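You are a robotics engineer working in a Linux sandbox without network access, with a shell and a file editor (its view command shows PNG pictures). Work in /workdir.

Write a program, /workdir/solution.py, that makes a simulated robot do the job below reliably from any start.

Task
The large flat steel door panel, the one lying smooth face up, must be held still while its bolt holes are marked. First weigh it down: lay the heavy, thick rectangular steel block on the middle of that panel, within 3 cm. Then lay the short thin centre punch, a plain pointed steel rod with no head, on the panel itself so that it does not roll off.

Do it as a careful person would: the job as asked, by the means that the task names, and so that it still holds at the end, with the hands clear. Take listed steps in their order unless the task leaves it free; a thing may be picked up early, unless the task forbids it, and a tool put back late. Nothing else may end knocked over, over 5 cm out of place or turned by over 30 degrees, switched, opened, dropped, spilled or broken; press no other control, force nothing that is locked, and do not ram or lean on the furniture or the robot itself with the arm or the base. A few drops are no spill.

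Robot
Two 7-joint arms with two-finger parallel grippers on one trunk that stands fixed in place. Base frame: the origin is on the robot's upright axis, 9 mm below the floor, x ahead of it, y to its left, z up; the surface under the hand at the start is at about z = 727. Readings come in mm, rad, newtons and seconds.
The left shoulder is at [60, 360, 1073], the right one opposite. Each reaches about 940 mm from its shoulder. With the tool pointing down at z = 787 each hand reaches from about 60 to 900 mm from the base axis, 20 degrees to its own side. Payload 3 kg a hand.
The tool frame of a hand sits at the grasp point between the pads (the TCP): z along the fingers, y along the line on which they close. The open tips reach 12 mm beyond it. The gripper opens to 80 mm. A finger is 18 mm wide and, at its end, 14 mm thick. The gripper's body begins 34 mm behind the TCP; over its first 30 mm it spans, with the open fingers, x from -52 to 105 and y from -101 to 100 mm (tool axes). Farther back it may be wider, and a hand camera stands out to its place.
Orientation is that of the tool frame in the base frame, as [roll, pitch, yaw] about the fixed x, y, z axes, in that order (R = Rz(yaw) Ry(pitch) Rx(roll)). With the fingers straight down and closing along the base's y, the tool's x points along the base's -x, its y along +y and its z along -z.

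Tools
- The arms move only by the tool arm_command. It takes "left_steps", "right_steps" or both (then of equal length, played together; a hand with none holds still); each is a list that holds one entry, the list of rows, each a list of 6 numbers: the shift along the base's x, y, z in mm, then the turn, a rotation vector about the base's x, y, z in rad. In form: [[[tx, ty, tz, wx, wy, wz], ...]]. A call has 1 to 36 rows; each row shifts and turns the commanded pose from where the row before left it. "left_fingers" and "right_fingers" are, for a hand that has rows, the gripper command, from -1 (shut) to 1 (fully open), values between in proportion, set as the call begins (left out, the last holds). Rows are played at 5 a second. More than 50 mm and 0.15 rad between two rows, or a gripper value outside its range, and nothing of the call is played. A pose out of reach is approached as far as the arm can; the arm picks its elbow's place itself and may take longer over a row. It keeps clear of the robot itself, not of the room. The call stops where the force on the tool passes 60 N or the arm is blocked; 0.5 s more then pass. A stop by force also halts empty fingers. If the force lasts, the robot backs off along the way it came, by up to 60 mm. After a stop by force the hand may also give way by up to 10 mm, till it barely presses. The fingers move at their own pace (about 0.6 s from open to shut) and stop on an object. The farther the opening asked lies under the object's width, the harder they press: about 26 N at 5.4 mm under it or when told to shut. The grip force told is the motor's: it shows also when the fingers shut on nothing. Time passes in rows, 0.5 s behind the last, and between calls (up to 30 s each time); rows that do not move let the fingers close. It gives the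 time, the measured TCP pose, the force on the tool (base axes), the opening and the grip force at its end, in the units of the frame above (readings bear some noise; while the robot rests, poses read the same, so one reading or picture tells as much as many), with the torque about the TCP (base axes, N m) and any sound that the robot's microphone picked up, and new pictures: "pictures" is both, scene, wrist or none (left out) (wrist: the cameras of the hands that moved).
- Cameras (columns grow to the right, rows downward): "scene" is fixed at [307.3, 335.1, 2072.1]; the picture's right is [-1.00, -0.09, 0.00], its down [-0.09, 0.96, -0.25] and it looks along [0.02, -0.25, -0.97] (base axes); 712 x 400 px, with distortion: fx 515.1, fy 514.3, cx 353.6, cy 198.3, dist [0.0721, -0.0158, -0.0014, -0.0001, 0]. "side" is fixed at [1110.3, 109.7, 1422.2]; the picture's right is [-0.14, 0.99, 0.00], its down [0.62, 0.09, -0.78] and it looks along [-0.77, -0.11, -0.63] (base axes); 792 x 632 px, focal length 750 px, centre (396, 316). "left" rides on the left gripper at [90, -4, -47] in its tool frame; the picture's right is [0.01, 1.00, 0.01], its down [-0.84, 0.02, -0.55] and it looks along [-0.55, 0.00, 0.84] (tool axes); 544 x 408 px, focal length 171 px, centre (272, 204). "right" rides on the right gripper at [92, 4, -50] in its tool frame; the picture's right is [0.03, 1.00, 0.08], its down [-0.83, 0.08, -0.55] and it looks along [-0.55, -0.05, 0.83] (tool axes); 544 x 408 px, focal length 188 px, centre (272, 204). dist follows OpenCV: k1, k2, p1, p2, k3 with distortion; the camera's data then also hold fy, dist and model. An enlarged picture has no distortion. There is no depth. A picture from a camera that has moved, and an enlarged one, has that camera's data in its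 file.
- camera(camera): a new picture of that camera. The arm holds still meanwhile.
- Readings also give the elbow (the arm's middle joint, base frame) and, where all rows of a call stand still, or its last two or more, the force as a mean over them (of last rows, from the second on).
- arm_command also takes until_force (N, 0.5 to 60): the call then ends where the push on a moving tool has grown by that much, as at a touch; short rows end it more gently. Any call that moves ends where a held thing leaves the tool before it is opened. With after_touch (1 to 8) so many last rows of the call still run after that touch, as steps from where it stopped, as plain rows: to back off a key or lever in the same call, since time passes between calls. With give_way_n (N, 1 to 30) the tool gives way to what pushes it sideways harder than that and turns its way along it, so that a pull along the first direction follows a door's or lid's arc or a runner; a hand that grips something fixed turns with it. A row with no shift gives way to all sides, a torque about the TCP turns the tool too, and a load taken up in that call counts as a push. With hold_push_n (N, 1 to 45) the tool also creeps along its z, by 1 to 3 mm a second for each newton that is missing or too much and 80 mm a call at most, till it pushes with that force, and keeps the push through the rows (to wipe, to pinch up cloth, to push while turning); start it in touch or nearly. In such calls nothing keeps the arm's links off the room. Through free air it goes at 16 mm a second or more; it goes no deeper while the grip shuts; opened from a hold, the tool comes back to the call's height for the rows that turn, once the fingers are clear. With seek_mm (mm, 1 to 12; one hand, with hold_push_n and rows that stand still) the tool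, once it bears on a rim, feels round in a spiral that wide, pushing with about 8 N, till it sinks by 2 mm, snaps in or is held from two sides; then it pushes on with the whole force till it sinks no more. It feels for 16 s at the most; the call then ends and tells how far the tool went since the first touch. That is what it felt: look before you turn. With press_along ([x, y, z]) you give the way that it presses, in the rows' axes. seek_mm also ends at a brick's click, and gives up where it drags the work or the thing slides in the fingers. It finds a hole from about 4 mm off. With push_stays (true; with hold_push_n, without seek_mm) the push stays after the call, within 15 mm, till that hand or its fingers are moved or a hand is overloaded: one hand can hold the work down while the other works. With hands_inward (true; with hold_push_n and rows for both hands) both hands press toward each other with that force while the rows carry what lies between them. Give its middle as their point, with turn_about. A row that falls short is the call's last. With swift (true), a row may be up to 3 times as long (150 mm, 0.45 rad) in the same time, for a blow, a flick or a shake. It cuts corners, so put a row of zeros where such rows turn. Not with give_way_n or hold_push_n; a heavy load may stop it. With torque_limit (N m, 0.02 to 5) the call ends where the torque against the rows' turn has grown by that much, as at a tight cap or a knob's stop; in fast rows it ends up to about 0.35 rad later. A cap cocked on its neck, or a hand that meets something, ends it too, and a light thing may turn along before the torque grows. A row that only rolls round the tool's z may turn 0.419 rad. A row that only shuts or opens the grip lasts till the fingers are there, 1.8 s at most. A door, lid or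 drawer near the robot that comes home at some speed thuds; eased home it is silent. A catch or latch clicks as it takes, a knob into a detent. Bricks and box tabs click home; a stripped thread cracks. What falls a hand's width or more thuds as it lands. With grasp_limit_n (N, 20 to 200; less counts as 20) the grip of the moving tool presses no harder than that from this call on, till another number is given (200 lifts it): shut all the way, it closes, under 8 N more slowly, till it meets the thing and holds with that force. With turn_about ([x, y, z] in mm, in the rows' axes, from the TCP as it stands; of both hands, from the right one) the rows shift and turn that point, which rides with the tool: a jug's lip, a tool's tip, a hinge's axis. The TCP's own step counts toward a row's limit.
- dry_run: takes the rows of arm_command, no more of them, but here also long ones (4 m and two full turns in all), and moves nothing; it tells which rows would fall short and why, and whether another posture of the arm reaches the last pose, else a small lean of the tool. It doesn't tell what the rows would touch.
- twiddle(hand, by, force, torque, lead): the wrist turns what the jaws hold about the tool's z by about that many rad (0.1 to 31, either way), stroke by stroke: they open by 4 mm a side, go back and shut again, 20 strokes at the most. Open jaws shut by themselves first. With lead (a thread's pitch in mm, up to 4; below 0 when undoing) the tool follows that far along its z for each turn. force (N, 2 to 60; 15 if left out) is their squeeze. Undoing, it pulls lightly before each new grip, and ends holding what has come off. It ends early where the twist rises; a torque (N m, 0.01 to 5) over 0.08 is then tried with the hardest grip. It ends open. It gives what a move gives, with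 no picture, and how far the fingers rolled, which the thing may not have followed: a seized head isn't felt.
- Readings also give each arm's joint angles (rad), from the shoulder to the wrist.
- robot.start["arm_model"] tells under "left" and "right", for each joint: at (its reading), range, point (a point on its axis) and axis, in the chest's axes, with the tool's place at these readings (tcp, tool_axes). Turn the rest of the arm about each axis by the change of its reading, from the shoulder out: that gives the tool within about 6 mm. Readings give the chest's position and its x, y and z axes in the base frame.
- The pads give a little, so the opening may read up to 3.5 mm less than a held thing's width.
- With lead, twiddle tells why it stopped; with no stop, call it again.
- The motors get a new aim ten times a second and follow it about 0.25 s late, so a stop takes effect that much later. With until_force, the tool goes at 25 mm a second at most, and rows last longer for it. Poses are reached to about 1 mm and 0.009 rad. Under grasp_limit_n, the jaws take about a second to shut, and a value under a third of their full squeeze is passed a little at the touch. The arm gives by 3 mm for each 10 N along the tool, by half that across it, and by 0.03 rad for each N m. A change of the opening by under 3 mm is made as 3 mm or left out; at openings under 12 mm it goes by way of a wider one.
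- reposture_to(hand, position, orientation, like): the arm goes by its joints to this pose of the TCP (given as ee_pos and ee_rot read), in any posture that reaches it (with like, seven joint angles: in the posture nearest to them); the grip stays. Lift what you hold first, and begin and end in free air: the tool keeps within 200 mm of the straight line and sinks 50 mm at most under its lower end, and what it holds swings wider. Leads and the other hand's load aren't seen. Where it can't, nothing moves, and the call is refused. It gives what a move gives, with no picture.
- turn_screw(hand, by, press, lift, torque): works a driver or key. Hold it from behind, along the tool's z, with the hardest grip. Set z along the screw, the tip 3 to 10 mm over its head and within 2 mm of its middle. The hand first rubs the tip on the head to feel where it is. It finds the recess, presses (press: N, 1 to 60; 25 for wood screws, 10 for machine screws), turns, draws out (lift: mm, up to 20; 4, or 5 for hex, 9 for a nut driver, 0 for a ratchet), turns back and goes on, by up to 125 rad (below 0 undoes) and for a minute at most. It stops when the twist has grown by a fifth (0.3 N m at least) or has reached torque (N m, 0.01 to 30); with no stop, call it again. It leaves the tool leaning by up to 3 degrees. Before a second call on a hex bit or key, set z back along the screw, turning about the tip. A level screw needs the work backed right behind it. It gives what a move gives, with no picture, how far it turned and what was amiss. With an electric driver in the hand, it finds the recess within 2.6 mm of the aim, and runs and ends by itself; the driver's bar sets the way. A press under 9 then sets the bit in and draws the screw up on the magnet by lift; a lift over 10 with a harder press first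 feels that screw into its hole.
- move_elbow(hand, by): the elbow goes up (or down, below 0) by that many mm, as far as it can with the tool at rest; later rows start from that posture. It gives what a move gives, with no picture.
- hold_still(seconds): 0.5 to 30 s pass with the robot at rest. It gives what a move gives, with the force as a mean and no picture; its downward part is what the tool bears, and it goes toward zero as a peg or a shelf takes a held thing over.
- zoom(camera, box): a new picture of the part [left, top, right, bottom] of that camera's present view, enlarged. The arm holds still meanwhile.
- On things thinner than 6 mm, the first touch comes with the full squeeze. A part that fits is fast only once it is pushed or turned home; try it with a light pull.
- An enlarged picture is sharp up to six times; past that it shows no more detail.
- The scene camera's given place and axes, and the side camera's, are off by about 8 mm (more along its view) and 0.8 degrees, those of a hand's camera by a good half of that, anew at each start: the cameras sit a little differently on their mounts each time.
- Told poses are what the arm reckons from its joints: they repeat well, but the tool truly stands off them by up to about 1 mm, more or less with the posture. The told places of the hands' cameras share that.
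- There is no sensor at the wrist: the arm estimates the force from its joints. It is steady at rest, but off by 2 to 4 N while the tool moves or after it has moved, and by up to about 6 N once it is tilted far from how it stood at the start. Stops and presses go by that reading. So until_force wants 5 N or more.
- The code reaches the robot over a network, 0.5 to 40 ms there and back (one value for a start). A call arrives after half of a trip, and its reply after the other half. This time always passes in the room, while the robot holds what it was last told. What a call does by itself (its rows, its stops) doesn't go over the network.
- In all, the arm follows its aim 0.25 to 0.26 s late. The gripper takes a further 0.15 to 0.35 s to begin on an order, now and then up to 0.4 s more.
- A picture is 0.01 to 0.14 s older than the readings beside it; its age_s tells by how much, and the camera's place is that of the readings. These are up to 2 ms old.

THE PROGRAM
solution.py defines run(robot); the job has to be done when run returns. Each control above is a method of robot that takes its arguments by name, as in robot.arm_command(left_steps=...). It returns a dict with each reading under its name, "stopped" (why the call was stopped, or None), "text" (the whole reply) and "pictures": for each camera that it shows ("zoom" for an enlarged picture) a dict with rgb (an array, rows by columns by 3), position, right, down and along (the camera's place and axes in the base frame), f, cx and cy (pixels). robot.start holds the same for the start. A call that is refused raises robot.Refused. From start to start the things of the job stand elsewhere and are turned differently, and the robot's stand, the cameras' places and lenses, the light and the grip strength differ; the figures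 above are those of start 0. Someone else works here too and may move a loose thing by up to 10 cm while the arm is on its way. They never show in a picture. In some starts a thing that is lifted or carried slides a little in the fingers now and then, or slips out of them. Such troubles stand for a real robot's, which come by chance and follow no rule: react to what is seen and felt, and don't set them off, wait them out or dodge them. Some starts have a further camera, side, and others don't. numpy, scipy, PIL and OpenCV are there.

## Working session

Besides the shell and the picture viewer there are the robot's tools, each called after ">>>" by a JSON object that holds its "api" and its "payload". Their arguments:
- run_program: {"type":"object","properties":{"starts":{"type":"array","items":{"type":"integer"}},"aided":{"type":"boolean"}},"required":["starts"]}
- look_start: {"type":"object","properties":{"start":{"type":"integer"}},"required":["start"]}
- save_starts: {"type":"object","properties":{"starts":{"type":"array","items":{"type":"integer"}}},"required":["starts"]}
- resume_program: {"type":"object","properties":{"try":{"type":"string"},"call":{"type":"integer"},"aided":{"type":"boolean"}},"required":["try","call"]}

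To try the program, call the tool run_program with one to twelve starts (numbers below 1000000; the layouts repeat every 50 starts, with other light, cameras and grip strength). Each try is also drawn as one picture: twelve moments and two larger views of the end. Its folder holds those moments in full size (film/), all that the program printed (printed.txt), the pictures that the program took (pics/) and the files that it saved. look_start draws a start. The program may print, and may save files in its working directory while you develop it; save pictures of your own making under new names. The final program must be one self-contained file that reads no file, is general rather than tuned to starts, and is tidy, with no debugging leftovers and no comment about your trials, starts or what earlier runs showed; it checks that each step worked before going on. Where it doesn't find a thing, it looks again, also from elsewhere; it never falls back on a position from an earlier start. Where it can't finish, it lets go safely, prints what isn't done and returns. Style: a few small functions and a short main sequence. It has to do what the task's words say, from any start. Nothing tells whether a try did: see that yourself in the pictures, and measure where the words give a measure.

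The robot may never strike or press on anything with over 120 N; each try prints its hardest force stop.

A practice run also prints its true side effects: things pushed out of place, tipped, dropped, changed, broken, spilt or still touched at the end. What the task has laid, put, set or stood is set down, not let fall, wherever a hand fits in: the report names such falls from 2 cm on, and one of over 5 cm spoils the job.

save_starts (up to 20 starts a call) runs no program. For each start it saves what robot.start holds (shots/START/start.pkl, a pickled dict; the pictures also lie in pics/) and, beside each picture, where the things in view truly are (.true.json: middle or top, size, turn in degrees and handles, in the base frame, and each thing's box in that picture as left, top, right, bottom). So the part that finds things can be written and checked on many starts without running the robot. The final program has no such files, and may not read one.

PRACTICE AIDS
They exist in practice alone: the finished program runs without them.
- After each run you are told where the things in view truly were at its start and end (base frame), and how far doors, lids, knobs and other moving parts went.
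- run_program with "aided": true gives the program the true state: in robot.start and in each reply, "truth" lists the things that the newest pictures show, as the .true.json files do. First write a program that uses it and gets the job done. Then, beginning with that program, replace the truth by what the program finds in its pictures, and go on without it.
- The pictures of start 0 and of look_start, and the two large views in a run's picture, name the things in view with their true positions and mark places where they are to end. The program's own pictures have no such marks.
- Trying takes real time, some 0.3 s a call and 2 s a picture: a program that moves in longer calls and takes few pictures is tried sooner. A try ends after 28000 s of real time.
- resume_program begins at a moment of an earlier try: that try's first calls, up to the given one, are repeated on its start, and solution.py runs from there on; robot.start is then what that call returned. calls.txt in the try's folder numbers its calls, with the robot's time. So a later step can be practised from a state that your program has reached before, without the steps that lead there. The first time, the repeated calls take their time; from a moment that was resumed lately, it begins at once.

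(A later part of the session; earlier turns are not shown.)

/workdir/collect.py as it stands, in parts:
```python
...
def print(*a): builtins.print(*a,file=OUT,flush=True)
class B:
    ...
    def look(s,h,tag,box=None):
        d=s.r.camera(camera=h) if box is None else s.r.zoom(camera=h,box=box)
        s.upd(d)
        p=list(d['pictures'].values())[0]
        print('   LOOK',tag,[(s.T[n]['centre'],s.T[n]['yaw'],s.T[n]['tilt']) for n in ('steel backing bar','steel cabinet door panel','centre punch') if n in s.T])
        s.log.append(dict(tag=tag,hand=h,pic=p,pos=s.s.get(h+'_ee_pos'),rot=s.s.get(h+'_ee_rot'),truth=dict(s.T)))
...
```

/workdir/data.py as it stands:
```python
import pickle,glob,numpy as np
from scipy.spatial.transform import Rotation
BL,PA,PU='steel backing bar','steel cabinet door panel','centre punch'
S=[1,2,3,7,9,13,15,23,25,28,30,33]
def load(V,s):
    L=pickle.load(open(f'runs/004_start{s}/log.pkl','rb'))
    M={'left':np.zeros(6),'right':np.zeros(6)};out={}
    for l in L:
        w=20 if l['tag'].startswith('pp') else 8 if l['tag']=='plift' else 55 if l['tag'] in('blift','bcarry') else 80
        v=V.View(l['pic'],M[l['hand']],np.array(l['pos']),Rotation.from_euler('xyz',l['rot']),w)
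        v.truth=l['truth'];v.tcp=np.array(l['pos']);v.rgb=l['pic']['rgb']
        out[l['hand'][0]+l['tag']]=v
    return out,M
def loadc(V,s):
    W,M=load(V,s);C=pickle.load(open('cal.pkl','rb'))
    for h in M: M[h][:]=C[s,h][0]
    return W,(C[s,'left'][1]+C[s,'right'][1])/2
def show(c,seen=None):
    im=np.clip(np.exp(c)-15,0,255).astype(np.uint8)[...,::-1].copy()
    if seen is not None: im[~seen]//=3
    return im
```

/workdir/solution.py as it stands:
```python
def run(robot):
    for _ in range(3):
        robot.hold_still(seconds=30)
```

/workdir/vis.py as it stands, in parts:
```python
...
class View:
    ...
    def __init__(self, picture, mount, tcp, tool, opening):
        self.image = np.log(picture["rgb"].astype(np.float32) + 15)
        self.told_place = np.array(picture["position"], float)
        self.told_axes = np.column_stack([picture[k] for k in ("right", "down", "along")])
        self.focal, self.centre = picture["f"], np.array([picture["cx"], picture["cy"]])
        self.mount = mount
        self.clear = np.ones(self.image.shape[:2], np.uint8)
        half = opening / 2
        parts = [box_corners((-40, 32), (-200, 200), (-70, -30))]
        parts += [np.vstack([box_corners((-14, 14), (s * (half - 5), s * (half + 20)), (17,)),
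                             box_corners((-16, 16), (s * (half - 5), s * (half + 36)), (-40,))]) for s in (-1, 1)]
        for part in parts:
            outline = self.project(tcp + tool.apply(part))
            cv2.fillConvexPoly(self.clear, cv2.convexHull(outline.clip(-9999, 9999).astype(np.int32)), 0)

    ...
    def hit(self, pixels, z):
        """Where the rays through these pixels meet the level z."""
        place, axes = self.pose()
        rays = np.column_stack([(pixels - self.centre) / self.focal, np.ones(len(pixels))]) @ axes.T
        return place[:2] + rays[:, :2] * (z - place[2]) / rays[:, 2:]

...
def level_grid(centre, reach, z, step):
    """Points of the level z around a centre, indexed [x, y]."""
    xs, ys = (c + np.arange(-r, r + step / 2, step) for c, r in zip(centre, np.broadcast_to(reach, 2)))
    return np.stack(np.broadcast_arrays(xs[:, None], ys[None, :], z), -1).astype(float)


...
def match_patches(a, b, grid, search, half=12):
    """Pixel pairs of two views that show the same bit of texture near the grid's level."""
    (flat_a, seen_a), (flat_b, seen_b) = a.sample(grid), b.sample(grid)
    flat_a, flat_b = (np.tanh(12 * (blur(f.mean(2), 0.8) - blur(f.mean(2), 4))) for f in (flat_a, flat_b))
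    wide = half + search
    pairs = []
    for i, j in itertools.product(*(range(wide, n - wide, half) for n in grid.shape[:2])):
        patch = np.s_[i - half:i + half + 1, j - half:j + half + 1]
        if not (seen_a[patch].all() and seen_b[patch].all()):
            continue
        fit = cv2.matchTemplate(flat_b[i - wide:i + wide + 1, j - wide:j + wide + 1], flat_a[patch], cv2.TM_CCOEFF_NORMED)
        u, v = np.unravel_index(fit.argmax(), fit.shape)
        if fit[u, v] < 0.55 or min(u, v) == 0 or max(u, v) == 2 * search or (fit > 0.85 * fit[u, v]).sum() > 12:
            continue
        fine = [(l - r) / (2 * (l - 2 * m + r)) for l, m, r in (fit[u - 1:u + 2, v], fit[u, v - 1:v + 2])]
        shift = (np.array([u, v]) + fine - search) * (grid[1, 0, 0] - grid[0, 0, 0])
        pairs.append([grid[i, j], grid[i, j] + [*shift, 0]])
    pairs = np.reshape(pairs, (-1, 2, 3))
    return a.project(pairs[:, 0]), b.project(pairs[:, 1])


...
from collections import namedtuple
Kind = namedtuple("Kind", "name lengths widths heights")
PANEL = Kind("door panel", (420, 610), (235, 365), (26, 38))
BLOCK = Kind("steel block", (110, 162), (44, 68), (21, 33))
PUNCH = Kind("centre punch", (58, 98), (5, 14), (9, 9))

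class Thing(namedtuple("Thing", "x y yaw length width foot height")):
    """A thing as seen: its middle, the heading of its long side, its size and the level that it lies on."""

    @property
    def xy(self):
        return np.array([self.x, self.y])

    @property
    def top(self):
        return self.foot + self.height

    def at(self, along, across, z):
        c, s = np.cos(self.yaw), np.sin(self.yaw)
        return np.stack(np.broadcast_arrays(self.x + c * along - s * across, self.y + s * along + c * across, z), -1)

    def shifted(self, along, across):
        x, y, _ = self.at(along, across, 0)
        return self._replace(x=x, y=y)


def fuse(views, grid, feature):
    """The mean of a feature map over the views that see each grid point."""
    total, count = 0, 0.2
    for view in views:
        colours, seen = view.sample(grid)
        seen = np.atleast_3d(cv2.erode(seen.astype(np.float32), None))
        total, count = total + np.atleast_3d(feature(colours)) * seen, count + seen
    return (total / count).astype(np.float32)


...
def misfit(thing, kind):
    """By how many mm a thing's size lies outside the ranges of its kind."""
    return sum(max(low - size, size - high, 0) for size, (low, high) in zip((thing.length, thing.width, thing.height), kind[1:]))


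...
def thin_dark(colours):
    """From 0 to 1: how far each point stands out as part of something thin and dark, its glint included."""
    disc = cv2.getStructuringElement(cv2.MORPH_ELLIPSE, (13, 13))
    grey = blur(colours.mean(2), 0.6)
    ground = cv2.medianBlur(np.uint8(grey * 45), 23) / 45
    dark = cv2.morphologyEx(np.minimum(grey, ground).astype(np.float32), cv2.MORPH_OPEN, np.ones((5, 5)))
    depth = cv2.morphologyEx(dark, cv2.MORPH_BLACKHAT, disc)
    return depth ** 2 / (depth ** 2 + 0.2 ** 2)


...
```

View /workdir/v/a.png

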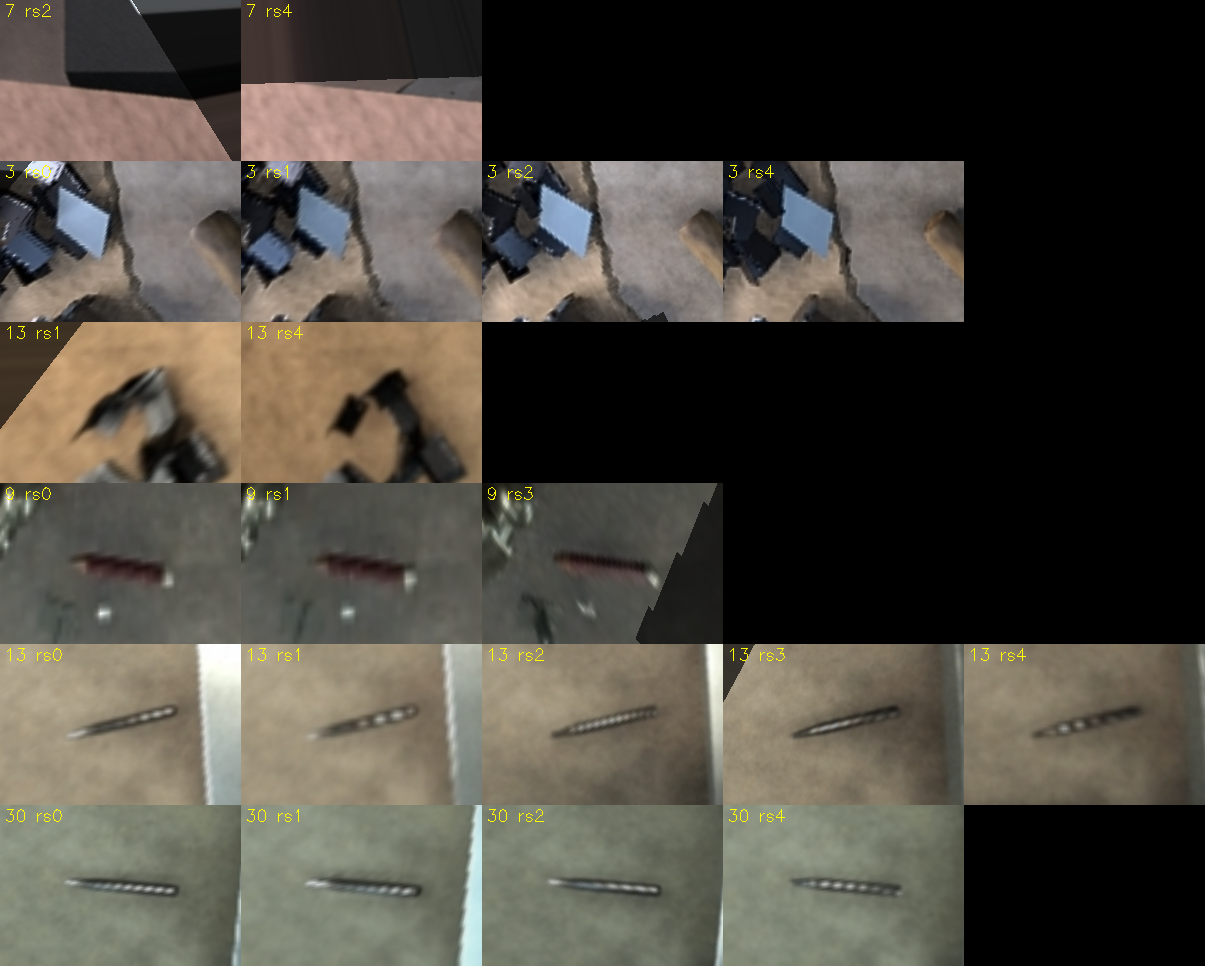

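```bash
cd /workdir; cat > main.py <<'E'
"""Weighs the door panel down with the steel block, then lays the centre punch on the panel.

Everything is found with the hand cameras. Lengths are in mm and places in the base frame.
"""
import itertools
from collections import namedtuple

import cv2
import numpy as np
from scipy.optimize import least_squares
from scipy.spatial.transform import Rotation

Kind = namedtuple("Kind", "name lengths widths heights")
PANEL = Kind("door panel", (420, 610), (235, 365), (26, 38))
BLOCK = Kind("steel block", (110, 162), (44, 68), (21, 33))
PUNCH = Kind("centre punch", (58, 98), (5, 14), (9, 9))

FINGERTIP = 12  # how far the tips reach beyond the TCP
TRAVEL = 170  # height over the bench at which an empty hand travels
TRIES = 6


class Stuck(Exception):
    """The job can't go on."""


class Thing(namedtuple("Thing", "x y yaw length width foot height")):
    """A thing as seen: its middle, the heading of its long side, its size and the level that it lies on."""

    @property
    def xy(self):
        return np.array([self.x, self.y])

    @property
    def top(self):
        return self.foot + self.height

    def at(self, along, across, z):
        c, s = np.cos(self.yaw), np.sin(self.yaw)
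        return np.stack(np.broadcast_arrays(self.x + c * along - s * across, self.y + s * along + c * across, z), -1)

    def shifted(self, along, across):
        x, y, _ = self.at(along, across, 0)
        return self._replace(x=x, y=y)

    def distance(self, other):
        return np.linalg.norm(self.xy - other.xy)

    def margin(self, other):
        """How far the other's middle lies inside this outline."""
        along, across, _ = Rotation.from_euler("z", -self.yaw).apply([*(other.xy - self.xy), 0])
        return min(self.length / 2 - abs(along), self.width / 2 - abs(across))


# Pictures

def corners(xs, ys, zs):
    return list(itertools.product(xs, ys, zs))


class View:
    """A hand camera's picture. `mount` is that camera's correction: a shift and a turn in its own axes."""

    def __init__(self, picture, mount, tcp, tool, opening):
        self.image = np.log(picture["rgb"].astype(np.float32) + 15)
        self.told_place = np.array(picture["position"], float)
        self.told_axes = np.column_stack([picture[k] for k in ("right", "down", "along")])
        self.focal, self.centre = picture["f"], np.array([picture["cx"], picture["cy"]])
        self.mount = mount
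        self.clear = np.ones(self.image.shape[:2], np.uint8)
        pad = opening / 2 - 3
        finger = np.array(corners((-14, 14), (pad, pad + 23), (17,)) + corners((-16, 16), (pad, pad + 39), (-40,)))
        for part in (finger, finger * [1, -1, 1], corners((-40, 32), (-200, 200), (-70, -30))):
            outline = self.project(tcp + tool.apply(part))
            cv2.fillConvexPoly(self.clear, cv2.convexHull(outline.astype(np.int32)), 0)

    def pose(self):
        return (self.told_place + self.told_axes @ self.mount[:3],
                self.told_axes @ Rotation.from_rotvec(self.mount[3:]).as_matrix())

    def project(self, points):
        place, axes = self.pose()
        local = (points - place) @ axes
        return (self.centre + self.focal * local[..., :2] / np.maximum(local[..., 2:], 1)).clip(-9999, 9999)

    def hit(self, pixels, z):
        """Where the rays through these pixels meet the level z."""
        place, axes = self.pose()
        rays = np.column_stack([(pixels - self.centre) / self.focal, np.ones(len(pixels))]) @ axes.T
        return place[:2] + rays[:, :2] * (z - place[2]) / rays[:, 2:]

    def sample(self, points):
        """The log colours at a 2-D array of points, and which of them are well in sight."""
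        pixels = self.project(points).astype(np.float32)
        colours = cv2.remap(self.image, pixels, None, cv2.INTER_LINEAR, borderMode=cv2.BORDER_REPLICATE)
        sight = self.told_place - points
        steep = np.hypot(sight[..., 0], sight[..., 1]) < 1.7 * sight[..., 2] + 100
        return colours, (cv2.remap(self.clear, pixels, None, cv2.INTER_NEAREST) > 0) & steep


def level_grid(centre, reach, z, step):
    """Points of the level z around a centre, indexed [x, y]."""
    xs, ys = (c + np.arange(-r, r + step / 2, step) for c, r in zip(centre, np.broadcast_to(reach, 2)))
    return np.stack(np.broadcast_arrays(xs[:, None], ys[None, :], z), -1).astype(float)


def blur(image, sigma):
    return cv2.GaussianBlur(image, (0, 0), sigma)


def stress_hue(colours):
    """Weighs hue over brightness, which glare and shadows change more."""
    return 3 * colours - 2 * colours.mean(-1, keepdims=True)


def fuse(views, grid, feature):
    """The mean of a feature map over the views that see each grid point."""
    total, count = 0, 0.2
    for view in views:
        colours, seen = view.sample(grid)
        seen = np.atleast_3d(cv2.erode(seen.astype(np.float32), None))
        total, count = total + np.atleast_3d(feature(colours)) * seen, count + seen
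    return (total / count).astype(np.float32).squeeze()


def best_places(maps, grid, turn, scorer):
    """Tries a pattern at all places and headings; gives the best few (x, y, yaw, length, width), well apart."""
    step, size = grid[1, 0, 0] - grid[0, 0, 0], int(np.hypot(*grid.shape[:2]))
    found = []
    for yaw in np.radians(np.arange(0, 180, turn)):
        axes = np.array([[np.cos(yaw), -np.sin(yaw)], [np.sin(yaw), np.cos(yaw)]])
        origin = (np.array(grid.shape[:2]) - 1) / 2 - axes @ [size / 2, size / 2]
        turned = cv2.warpAffine(maps, np.column_stack([axes[::-1, ::-1], origin[::-1]]), (size, size),
                                flags=cv2.INTER_LINEAR | cv2.WARP_INVERSE_MAP)
        for scores, length, width in scorer(turned, yaw):
            cell = np.unravel_index(scores.argmax(), scores.shape)
            xy = grid[0, 0, :2] + step * (origin + axes @ (cell + (size - np.array(scores.shape)) / 2))
            found.append((scores[cell], *xy, yaw, length * step, width * step))
    places = []
    for _, *place in sorted(found, reverse=True):
        if len(places) < 6 and all(np.hypot(place[0] - p[0], place[1] - p[1]) > 25 for p in places):
            places.append(place)
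    return places


# Camera mounts and the bench's height

def match_patches(a, b, grid, search, half=12):
    """Pixel pairs of two views that show the same bit of texture near the grid's level."""
    (flat_a, seen_a), (flat_b, seen_b) = a.sample(grid), b.sample(grid)
    flat_a, flat_b = (np.tanh(12 * (blur(f.mean(2), 0.8) - blur(f.mean(2), 4))) for f in (flat_a, flat_b))
    wide, pairs = half + search, []
    for i, j in itertools.product(*(range(wide, n - wide, half) for n in grid.shape[:2])):
        patch, window = (np.s_[i - r:i + r + 1, j - r:j + r + 1] for r in (half, wide))
        if not (seen_a[patch].all() and seen_b[patch].all()):
            continue
        fit = cv2.matchTemplate(flat_b[window], flat_a[patch], cv2.TM_CCOEFF_NORMED)
        u, v = np.unravel_index(fit.argmax(), fit.shape)
        if fit[u, v] < 0.55 or min(u, v) == 0 or max(u, v) == 2 * search or (fit > 0.85 * fit[u, v]).sum() > 12:
            continue
        fine = [(p - r) / (2 * (p - 2 * q + r)) for p, q, r in (fit[u - 1:u + 2, v], fit[u, v - 1:v + 2])]
        shift = (np.array([u, v]) + fine - search) * (grid[1, 0, 0] - grid[0, 0, 0])
        pairs.append([grid[i, j], grid[i, j] + [*shift, 0]])
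    pairs = np.reshape(pairs, (-1, 2, 3))
    return a.project(pairs[:, 0]), b.project(pairs[:, 1])


def calibrate(views, bench):
    """Corrects the views' common camera mount so that they agree on the bench's texture; gives its height."""
    mount, spread = views[0].mount, np.array([5, 5, 5, 0.01, 0.01, 0.01, 5])
    centre = np.mean([v.told_place[:2] for v in views], 0) + [100, 0]

    def gaps(z):
        return np.vstack([a.hit(in_a, z) - b.hit(in_b, z) for a, b, in_a, in_b in matches])

    def residuals(guess):
        mount[:] = guess[:6]
        return np.r_[gaps(guess[6])[on_bench].ravel(), guess[:6] / spread[:6]]

    for search, limits in ((30, (20, 8, 4)), (6, (4, 2, 1.5))):
        grid = level_grid(centre, (400, 500), bench, 2)
        matches = [(a, b, *match_patches(a, b, grid, search)) for a, b in itertools.combinations(views, 2)]
        levels = bench + np.arange(-4 * search, 4 * search, 2)
        bench = max(levels, key=lambda z: np.exp(-(gaps(z) ** 2).sum(1) / (3 * search)).sum())
        for limit in limits:
            on_bench = np.linalg.norm(gaps(bench), axis=1) < limit
            best = least_squares(residuals, np.r_[mount, bench], x_scale=spread, loss="soft_l1", f_scale=limit / 4).x
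            mount[:], bench = best[:6], best[6]
    if on_bench.sum() < 100:
        mount[:] = 0
        return np.nan
    return bench


# Finding the panel and the block

def misfit(thing, kind):
    """By how many mm a thing's size lies outside the ranges of its kind."""
    sizes = (thing.length, thing.width, thing.height)
    return sum(max(low - size, size - high, 0) for size, (low, high) in zip(sizes, kind[1:]))


def edge_field(colours):
    """Edges as vectors of up to unit length, at twice the angle of their normal."""
    gx, gy = np.gradient(blur(stress_hue(colours), 0.7), axis=(0, 1))
    xx, yy, xy = (gx * gx).sum(2), (gy * gy).sum(2), (gx * gy).sum(2)
    return np.dstack([xx - yy, 2 * xy]) / (xx + yy + 0.012)[..., None]


def edge_contrast(views, box, run=np.linspace(-0.45, 0.45, 24)):
    """How clearly the four top edges and the four bottom edges of a box show in the views."""
    end, side = np.array([[1, -1, 0, 0] * 2, [0, 0, 1, -1] * 2])[..., None]
    along, across = box.length * (end / 2 + abs(side) * run), box.width * (side / 2 + abs(end) * run)
    z = np.repeat([box.top, box.foot], 4)[:, None]
    points = box.at(along, across, z)
    outward = box.at(along + end, across + side, z) - points
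    total, count = 0, 1
    for view in views:
        sight = view.told_place - points
        pixel = outward * np.linalg.norm(sight, axis=2, keepdims=True) / view.focal
        colours, seen = view.sample(np.vstack([points + pixel, points - pixel]))
        change = np.linalg.norm(stress_hue(colours[:8] - colours[8:]).reshape(8, -1, 4, 3).mean(2), axis=2)
        seen = (seen[:8] & seen[8:]).reshape(8, -1, 4).all(2)
        facing = np.r_[np.ones(4), 10 * ((sight * outward).sum(2) / sight[..., 2])[4:, 0]].clip(0, 1)
        total, count = total + facing * (seen * change / (change + 0.5)).sum(1), count + seen.sum(1)
    return (total / count).reshape(2, 4)


def fit_box(views, box, kind):
    """Moves a box onto the edges in the views; gives how much it looks like a plain free box, and the box."""
    def merit(b):
        top, bottom = edge_contrast(views, b)
        return top.sum() + 0.6 * bottom.sum() - 0.2 * misfit(b, kind)

    changes = [lambda b, d: b.shifted(d, 0), lambda b, d: b.shifted(0, d),
               lambda b, d: b._replace(yaw=b.yaw + d / b.length), lambda b, d: b._replace(height=b.height + d / 2)]
    for half in (0.5, -0.5):
        changes += [lambda b, d, s=half: b.shifted(s * d, 0)._replace(length=b.length + d),
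                    lambda b, d, s=half: b.shifted(0, s * d)._replace(width=b.width + d)]
    for reach, change in itertools.product(np.sqrt(box.length) * np.array([0.6, 0.4, 0.15]), changes):
        box = max((change(box, d) for d in sorted(np.linspace(-reach, reach, 11), key=abs)), key=merit)

    sides = edge_contrast(views, box).max(0)
    past_corners = edge_contrast(views, box, np.r_[-0.8:-0.58:12j, 0.58:0.8:12j])[0]
    face = box.at(box.length * np.r_[-0.42:0.42:40j][:, None], box.width * np.r_[-0.36:0.36:14j], box.top)
    clutter = fuse(views, face, lambda colours: np.linalg.norm(edge_field(colours), axis=2))
    return (sides.min() + sides.mean() - clutter.mean()) / 2 - past_corners.mean() - 0.15, box


def find_boxes(views, kind, centre, reach, foot):
    step, height = np.sqrt(kind.widths[0]) / 2.2, np.mean(kind.heights)
    grid = level_grid(centre, np.add(reach, kind.lengths[1] / 2), foot + height, step)
    lengths, widths = (range(round(low / step), round(high / step) + 1, 2) for low, high in (kind.lengths, kind.widths))

    def scorer(field, yaw):
        facing = field @ np.float32([np.cos(2 * yaw), np.sin(2 * yaw)])
        end_sums, side_sums = np.cumsum(facing, 1), np.cumsum(-facing, 0)
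        for n, m in itertools.product(lengths, widths):
            end, side = (end_sums[:, m:] - end_sums[:, :-m]) / m, (side_sums[n:] - side_sums[:-n]) / n
            weakest = np.minimum(np.minimum(end[n:], end[:-n]), np.minimum(side[:, m:], side[:, :-m]))
            yield end[n:] + end[:-n] + side[:, m:] + side[:, :-m] + 3 * weakest, n, m

    places = best_places(fuse(views, grid, edge_field), grid, 16 / step, scorer)
    return [fit_box(views, Thing(*place, foot, height), kind) for place in places]


# Finding the punch

def thin_dark(colours):
    """From 0 to 1: how far each point stands out as part of something thin and dark, its glint included."""
    grey = blur(colours.mean(2), 0.6)
    ground = cv2.medianBlur(np.uint8(grey * 45), 23).astype(np.float32) / 45
    dark = cv2.morphologyEx(np.minimum(grey, ground), cv2.MORPH_OPEN, np.ones((5, 5)))
    depth = cv2.morphologyEx(dark, cv2.MORPH_BLACKHAT, cv2.getStructuringElement(cv2.MORPH_ELLIPSE, (13, 13)))
    return depth ** 2 / (depth ** 2 + 0.2 ** 2)


def fit_rod(views, rod, kind):
    """Moves a rod onto the dark streak under it; gives how much that looks like plain straight steel, and the rod."""
    along, across = 1.5 * np.arange(-52, 53), 1.5 * np.arange(-20, 21)
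    for _ in range(3):
        grid = rod.at(along[:, None], across, rod.foot + rod.height / 2)
        dark = fuse(views, grid, thin_dark)
        streak = dark * (abs(across) < 9)
        level = np.median(streak.max(1)[abs(along) < 25])
        solid = streak.max(1) > level / 2
        body = solid & (np.cumsum(~solid) == np.cumsum(~solid)[len(along) // 2])
        if body.sum() < 10 or level < 0.1:
            return -1, rod
        spine = streak[body] @ across / streak[body].sum(1)
        line, middle = np.polyfit(along[body], spine, 1), along[body].mean()
        width = np.percentile(1.5 * dark[body][:, abs(across) < 15].sum(1) / level, 85)
        rod = rod.shifted(middle, np.polyval(line, middle))
        rod = rod._replace(yaw=rod.yaw + line[0], length=1.5 * body.sum(), width=width)

    core, flank = abs(across) < 2.5, abs(across - 13) < 3

    def redness(colours):
        red = colours[..., 0] - colours[..., 1]
        return red - np.median(red)

    red = fuse(views, grid, redness)[body][:, core].mean()
    lopsided = fuse(views, grid, lambda c: np.linalg.norm(stress_hue(blur(c - c[:, ::-1], 2)), axis=2))
    flaws = 0.2 * spine.std() + 0.5 * lopsided[body][:, flank].mean() + 4 * max(red - 0.08, 0) + 0.05 * misfit(rod, kind)
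    return dark[body][:, core].mean() - flaws - 0.3, rod


def find_rods(views, kind, centre, reach, foot):
    grid = level_grid(centre, np.add(reach, 70), foot + kind.heights[0] / 2, 1.5)

    def scorer(dark, _):
        stub, flank = cv2.blur(dark, (3, 13)), cv2.blur(dark, (5, 41))
        core = np.minimum(np.minimum(np.roll(stub, 13, 0), np.roll(stub, -13, 0)), stub)
        clutter = np.roll(flank, 9, 1) + np.roll(flank, -9, 1) + np.roll(stub, 40, 0) + np.roll(stub, -40, 0)
        yield core - 0.7 * clutter, 50, 6

    places = best_places(fuse(views, grid, thin_dark), grid, 5, scorer)
    return [fit_rod(views, Thing(*place, foot, kind.heights[0]), kind) for place in places]


# The hands

def pointing_down(yaw=0.0, pitch=0.0):
    return Rotation.from_euler("yz", [np.pi + pitch, yaw])


class Hand:
    def __init__(self, robot, side):
        self.robot, self.side, self.sign = robot, side, 1 if side == "left" else -1
        self.mount = np.zeros(6)
        self.read(robot.start)
        self.aim, self.aim_turn = self.place, self.turn

    def read(self, reply):
        self.place = np.array(reply[f"{self.side}_ee_pos"], float)
        self.turn = Rotation.from_euler("xyz", reply[f"{self.side}_ee_rot"])
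        self.opening = reply[f"{self.side}_width"]
        self.holding = self.opening > 2.5 and reply[f"{self.side}_finger_force"] > 5

    def move(self, place, turn=None, step=40, rest=1, **options):
        """Goes straight to a pose in rows of up to `step` mm; tells whether it came through unstopped."""
        turn = self.aim_turn if turn is None else turn
        way = np.r_[place - self.aim, (turn * self.aim_turn.inv()).as_rotvec()]
        count = int(min(max(np.linalg.norm(way[:3]) / step, np.linalg.norm(way[3:]) / 0.13) + 1, 36 - rest))
        rows = [(way / count).tolist()] * count + [[0.0] * 6] * rest
        reply = self.robot.arm_command(**{f"{self.side}_steps": [rows]}, **options)
        self.read(reply)
        arrived = not reply["stopped"] and np.linalg.norm(self.place - place) < 12
        self.aim, self.aim_turn = (np.array(place, float), turn) if arrived else (self.place, self.turn)
        return arrived

    def to_height(self, z, **options):
        return self.move([*self.aim[:2], z], **options)

    def travel(self, place, turn):
        """Goes to a pose without passing lower than both of its ends."""
        if self.aim[2] < place[2] - 130:
            self.to_height(place[2] - 100)
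        self.move(place, turn)

    def set_opening(self, width):
        self.move(self.aim, rest=4, **{f"{self.side}_fingers": float(min(width / 40 - 1, 1))})

    def aligned(self, thing):
        """The tool's turn that closes the fingers across a thing, of the two the easier for the wrist."""
        least = -np.pi / 2 - self.sign * np.pi / 4
        return pointing_down((thing.yaw - least) % np.pi + least)

    def look(self):
        picture = self.robot.camera(camera=self.side)["pictures"][self.side]
        return View(picture, self.mount, self.place, self.turn, self.opening)

    def sweep(self, shift):
        """Views of this hand's half of the bench from several places and angles."""
        views = [self.look()]
        for x, y, z, yaw, pitch in ((450, 200, 50, 0, 0), (560, 420, -30, 1.05, 0.26),
                                    (520, 330, -30, -1.05, -0.17), (520, 480, 20, 0, 0.35)):
            self.move(np.add([x, y, z], shift) * [1, self.sign, 1], pointing_down(self.sign * yaw, pitch))
            views.append(self.look())
        return views


# The bench and what is known of it

class Bench:
    def __init__(self, robot):
        self.hands = [Hand(robot, "right"), Hand(robot, "left")]
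        self.high = np.mean([hand.place[2] for hand in self.hands])
        self.z = None
        self.overview = []
        self.surveys = 0
        self.last = {}
        self.sizes = {kind: kind for kind in (PANEL, BLOCK, PUNCH)}

    def survey(self):
        """Looks over the whole bench, each time from other places; the first good survey measures its height."""
        shift = np.array([(0, 0, 0), (-70, 50, 50), (50, 100, 30)][self.surveys % 3]) + [0, 0, self.high]
        self.surveys += 1
        sweeps = [hand.sweep(shift) for hand in self.hands]
        self.overview = sweeps[0] + sweeps[1]
        if self.z is None:
            heights = [calibrate(views, self.high - 270) for views in sweeps]
            if np.ptp(heights) < 8:
                self.z = np.mean(heights)
            elif self.surveys < 3:
                self.survey()
            else:
                raise Stuck("the bench's height can't be measured")

    def detect(self, views, kind, centre=(560, 0), reach=(320, 800)):
        """The things of a kind that the views show on the bench or on the panel, the likeliest first."""
        finder = find_rods if kind is PUNCH else find_boxes
        found = finder(views, self.sizes[kind], centre, reach, self.z)
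        if kind is not PANEL:
            panel = self.last[PANEL]
            found += finder(views, self.sizes[kind], centre, reach, panel.top)
            found = [(score, thing) for score, thing in found if (panel.margin(thing) > 0) == (thing.foot > self.z)]
        return [thing for score, thing in sorted(found, reverse=True) if score > 0]

    def rise(self, hand):
        if hand.aim[2] < self.z + TRAVEL - 1:
            hand.to_height(self.z + TRAVEL, step=25)

    def park(self, hand):
        place = np.array([450, hand.sign * 520, self.high])
        if np.linalg.norm(hand.aim - place) > 90:
            self.rise(hand)
            hand.move(place, pointing_down())

    def hand_for(self, thing):
        """The nearer hand, with the other one out of its way."""
        hand, other = self.hands if thing.y < 0 else self.hands[::-1]
        self.park(other)
        return hand

    def close_views(self, kind, thing, higher):
        hand = self.hand_for(thing)
        self.rise(hand)
        if kind is PANEL:
            turn, place = pointing_down(), np.array([thing.x - 70, thing.y, thing.top + 280 + higher])
        else:
            turn, place = hand.aligned(thing), np.array([thing.x, thing.y, thing.foot + TRAVEL + higher])
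        views = []
        for offset in (turn.apply([-20, -hand.sign * 60, -20]), 0):
            hand.move(place + offset, turn, **{f"{hand.side}_fingers": 1})
            views.append(hand.look())
        return views

    def guesses(self, kind):
        """Where to look for a thing: where it last was, where the survey shows it, then where new surveys do."""
        if kind in self.last:
            yield self.last[kind]
        else:
            yield from self.detect(self.overview, kind)[:3]
        for _ in range(3):
            for hand in self.hands:
                self.park(hand)
            self.survey()
            yield from self.detect(self.overview, kind)[:3]

    def find(self, kind):
        """Where a thing is now, from a fresh close look."""
        for guess in self.guesses(kind):
            for higher in (0, 70):
                for thing in self.detect(self.close_views(kind, guess, higher), kind, guess.xy, 130 + higher):
                    if kind is BLOCK and kind not in self.last:
                        self.sizes[kind] = Kind(kind.name, *((s - 2, s + 2) for s in (thing.length, thing.width, thing.height)))
                    self.last[kind] = thing
                    return thing
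        raise Stuck(f"the {kind.name} can't be found")


# Handling

def pick_up(bench, hand, kind, thing):
    """Grips a thing across its middle; tells whether it was still there and is now held."""
    opening = thing.width + (24 if kind is PUNCH else 18)
    hand.move([*thing.xy, thing.foot + TRAVEL], hand.aligned(thing))
    hand.to_height(max(thing.top, bench.last[PANEL].top) + FINGERTIP + 8, **{f"{hand.side}_fingers": float(min(opening / 40 - 1, 1))})
    if kind is PUNCH:
        hand.to_height(thing.foot + FINGERTIP - 6, step=2, until_force=7)
    else:
        hand.to_height(thing.foot + FINGERTIP + 3, step=4, until_force=9)
    if hand.place[2] > thing.foot + FINGERTIP + 5:
        return False
    score, now = (fit_rod if kind is PUNCH else fit_box)([hand.look()], thing, bench.sizes[kind])
    hand.set_opening(0)
    return hand.holding and abs(hand.opening - thing.width) < 8


def set_down(hand, lowest, force):
    """Lowers what the hand holds till it rests, then lets go."""
    hand.to_height(lowest, step=1.5, until_force=force)
    hand.set_opening(hand.opening + 16)


def transfer(bench, kind, thing, goal):
    hand = bench.hand_for(thing)
    if pick_up(bench, hand, kind, thing):
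        resting = hand.place[2] - thing.foot + goal.foot
        if hand.to_height(resting + 13, step=10) and hand.holding:
            hand.move([*goal.xy, resting + 13], hand.aligned(goal), step=20)
        bench.last[kind] = goal._replace(x=hand.place[0], y=hand.place[1])
        if hand.holding:
            set_down(hand, resting - 8, 20 if kind is BLOCK else 6)
        else:
            print(f"The {kind.name} slipped out of the fingers.")
    else:
        print(f"The {kind.name} wasn't gripped; looking again.")
        if hand.holding:
            hand.set_opening(hand.opening + 16)
    bench.rise(hand)


def weigh_down(bench):
    for _ in range(TRIES):
        panel, block = bench.find(PANEL), bench.find(BLOCK)
        if block.distance(panel) < 15:
            return
        transfer(bench, BLOCK, block, block._replace(x=panel.x, y=panel.y, yaw=panel.yaw + np.pi / 2, foot=panel.top))
    raise Stuck("the block doesn't come to lie on the panel's middle")


def lay_punch(bench):
    panel = bench.last[PANEL]
    for _ in range(TRIES):
        punch = bench.find(PUNCH)
        if panel.margin(punch) > punch.length / 2 + 15:
            if bench.find(PUNCH).distance(punch) < 4:
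                return
        else:
            spot = min((panel.shifted(side * panel.length / 4, 0) for side in (1, -1)), key=punch.distance)
            transfer(bench, PUNCH, punch, punch._replace(x=spot.x, y=spot.y, yaw=panel.yaw, foot=panel.top))
    raise Stuck("the punch doesn't come to rest on the panel")


def run(robot):
    bench = Bench(robot)
    try:
        bench.survey()
        weigh_down(bench)
        lay_punch(bench)
        weigh_down(bench)
        print("Done.")
    except Stuck as reason:
        print(f"Not done: {reason}.")
    for hand in bench.hands:
        bench.park(hand)
E
cat > dbg.py <<'E'


# ---- development recorder ----
import pickle as _pk
_OUT = open("out.txt", "w")
_LOG = []
_N = ('steel backing bar', 'steel cabinet door panel', 'centre punch')
def _p(*a): _OUT.write(" ".join(map(str, a)) + "\n"); _OUT.flush()
def _t(t): return "(%.1f %.1f yaw %.0f L%.0f W%.0f f%.0f h%.0f)" % (t.x, t.y, (np.degrees(t.yaw) + 90) % 180 - 90, t.length, t.width, t.foot, t.height)
class _Rec:
    def __init__(s, r): s.r = r; s.start = r.start; s.Refused = r.Refused
    def __getattr__(s, n):
        def f(**k):
            d = getattr(s.r, n)(**k)
            _LOG.append((n, k, {a: b for a, b in d.items()}))
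            if n == "arm_command":
                h = "left" if "left_steps" in k else "right"
                _p("#%d" % len(_LOG), h[0], "t", d["t"], "d", np.round(np.sum(k[h + "_steps"][0], 0)[:3]), {a: round(b, 2) for a, b in k.items() if "steps" not in a}, "at", d[h + "_ee_pos"], "F", d[h + "_contact_force"], "T", d[h + "_wrist_torque"], "w", d[h + "_width"], d[h + "_finger_force"], "STOP " + str(d["stopped"])[:110] if d["stopped"] else "")
            elif d.get("truth"):
                _p("#%d" % len(_LOG), "   TRUTH", [(t["name"][-5:], t["centre"], t["yaw"], t["tilt"]) for t in d["truth"] if t["name"] in _N])
            return d
        return f
_depth = [0]
def _wrap(name):
    g = globals()[name]
    def f(*a, **k):
        _depth[0] += 1
        try: r = g(*a, **k)
        finally: _depth[0] -= 1
        if not _depth[0]:
            _p("      ", name, len(a[0]), *["%.2f %s" % (s, _t(t)) for s, t in (sorted(r, reverse=True)[:2] if isinstance(r, list) else [r])])
        return r
    globals()[name] = f
for _n in ("find_boxes", "find_rods", "fit_box", "fit_rod"): _wrap(_n)
_run = run
def run(robot):
    try: _run(_Rec(robot))
    finally: _pk.dump((robot.start, _LOG), open("log.pkl", "wb"))
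E
cat main.py dbg.py > solution.py
cat > t_rod.py <<'E'
import main as V,time,sys
from data import *
for case in sys.argv[1:]:
  T=[];F=[]
  for s in S:
    W,z=loadc(V,s)
    sv=[W[h+'s%d'%i] for h in 'lr' for i in range(5)]
    vs,c,r,f={'survey':(sv,(560,0),(320,800),z),'hover':([W['rp150']],W['rp150'].tcp[:2],120,z),'p70':([W['rp70']],W['rp70'].tcp[:2],120,z),
      'placed':([W['rpp150']],W['rpp150'].tcp[:2],120,z+32)}[case]
    B=V.find_rods(vs,V.PUNCH,c,r,f)
    ok=lambda b: np.linalg.norm(b.xy-vs[0].truth[PU]['centre'][:2])<15
    T.append(max([x for x,b in B if ok(b)],default=-9));F.append(max([x for x,b in B if not ok(b)],default=-9))
  print(case,'\n',np.round(T,2),'\n',np.round(F,2))
E
python3 t_rod.py survey hover placed; python3 -c "
import main;print(main.pointing_down(.3,.2).as_matrix().round(3));import collect;print(collect.ori(17.189,11.459).as_matrix().round(3))"
```

```text
survey 
 [0.38 0.28 0.43 0.3  0.4  0.16 0.32 0.34 0.32 0.32 0.23 0.36] 
 [-0.2  -0.12 -0.04 -0.13 -0.2  -0.28  0.03 -0.13 -0.22 -0.36 -0.53 -1.  ]
hover 
 [0.3  0.25 0.35 0.22 0.34 0.23 0.24 0.26 0.28 0.27 0.18 0.18] 
 [-0.34 -0.36 -0.58 -1.23 -0.25 -0.3  -0.4  -0.43 -0.31 -1.42 -2.17 -1.06]
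placed 
 [ 0.26  0.24  0.4   0.31  0.18  0.14  0.28  0.33  0.04 -9.    0.15  0.38] 
 [-0.19 -0.57 -0.8  -0.45 -0.7  -0.67 -0.3  -0.53 -0.51 -0.48 -0.44 -0.39]
[[-0.936 -0.296 -0.19 ]
 [-0.29   0.955 -0.059]
 [ 0.199 -0.    -0.98 ]]
[[-0.936 -0.296 -0.19 ]
 [-0.29   0.955 -0.059]
 [ 0.199  0.    -0.98 ]]
```

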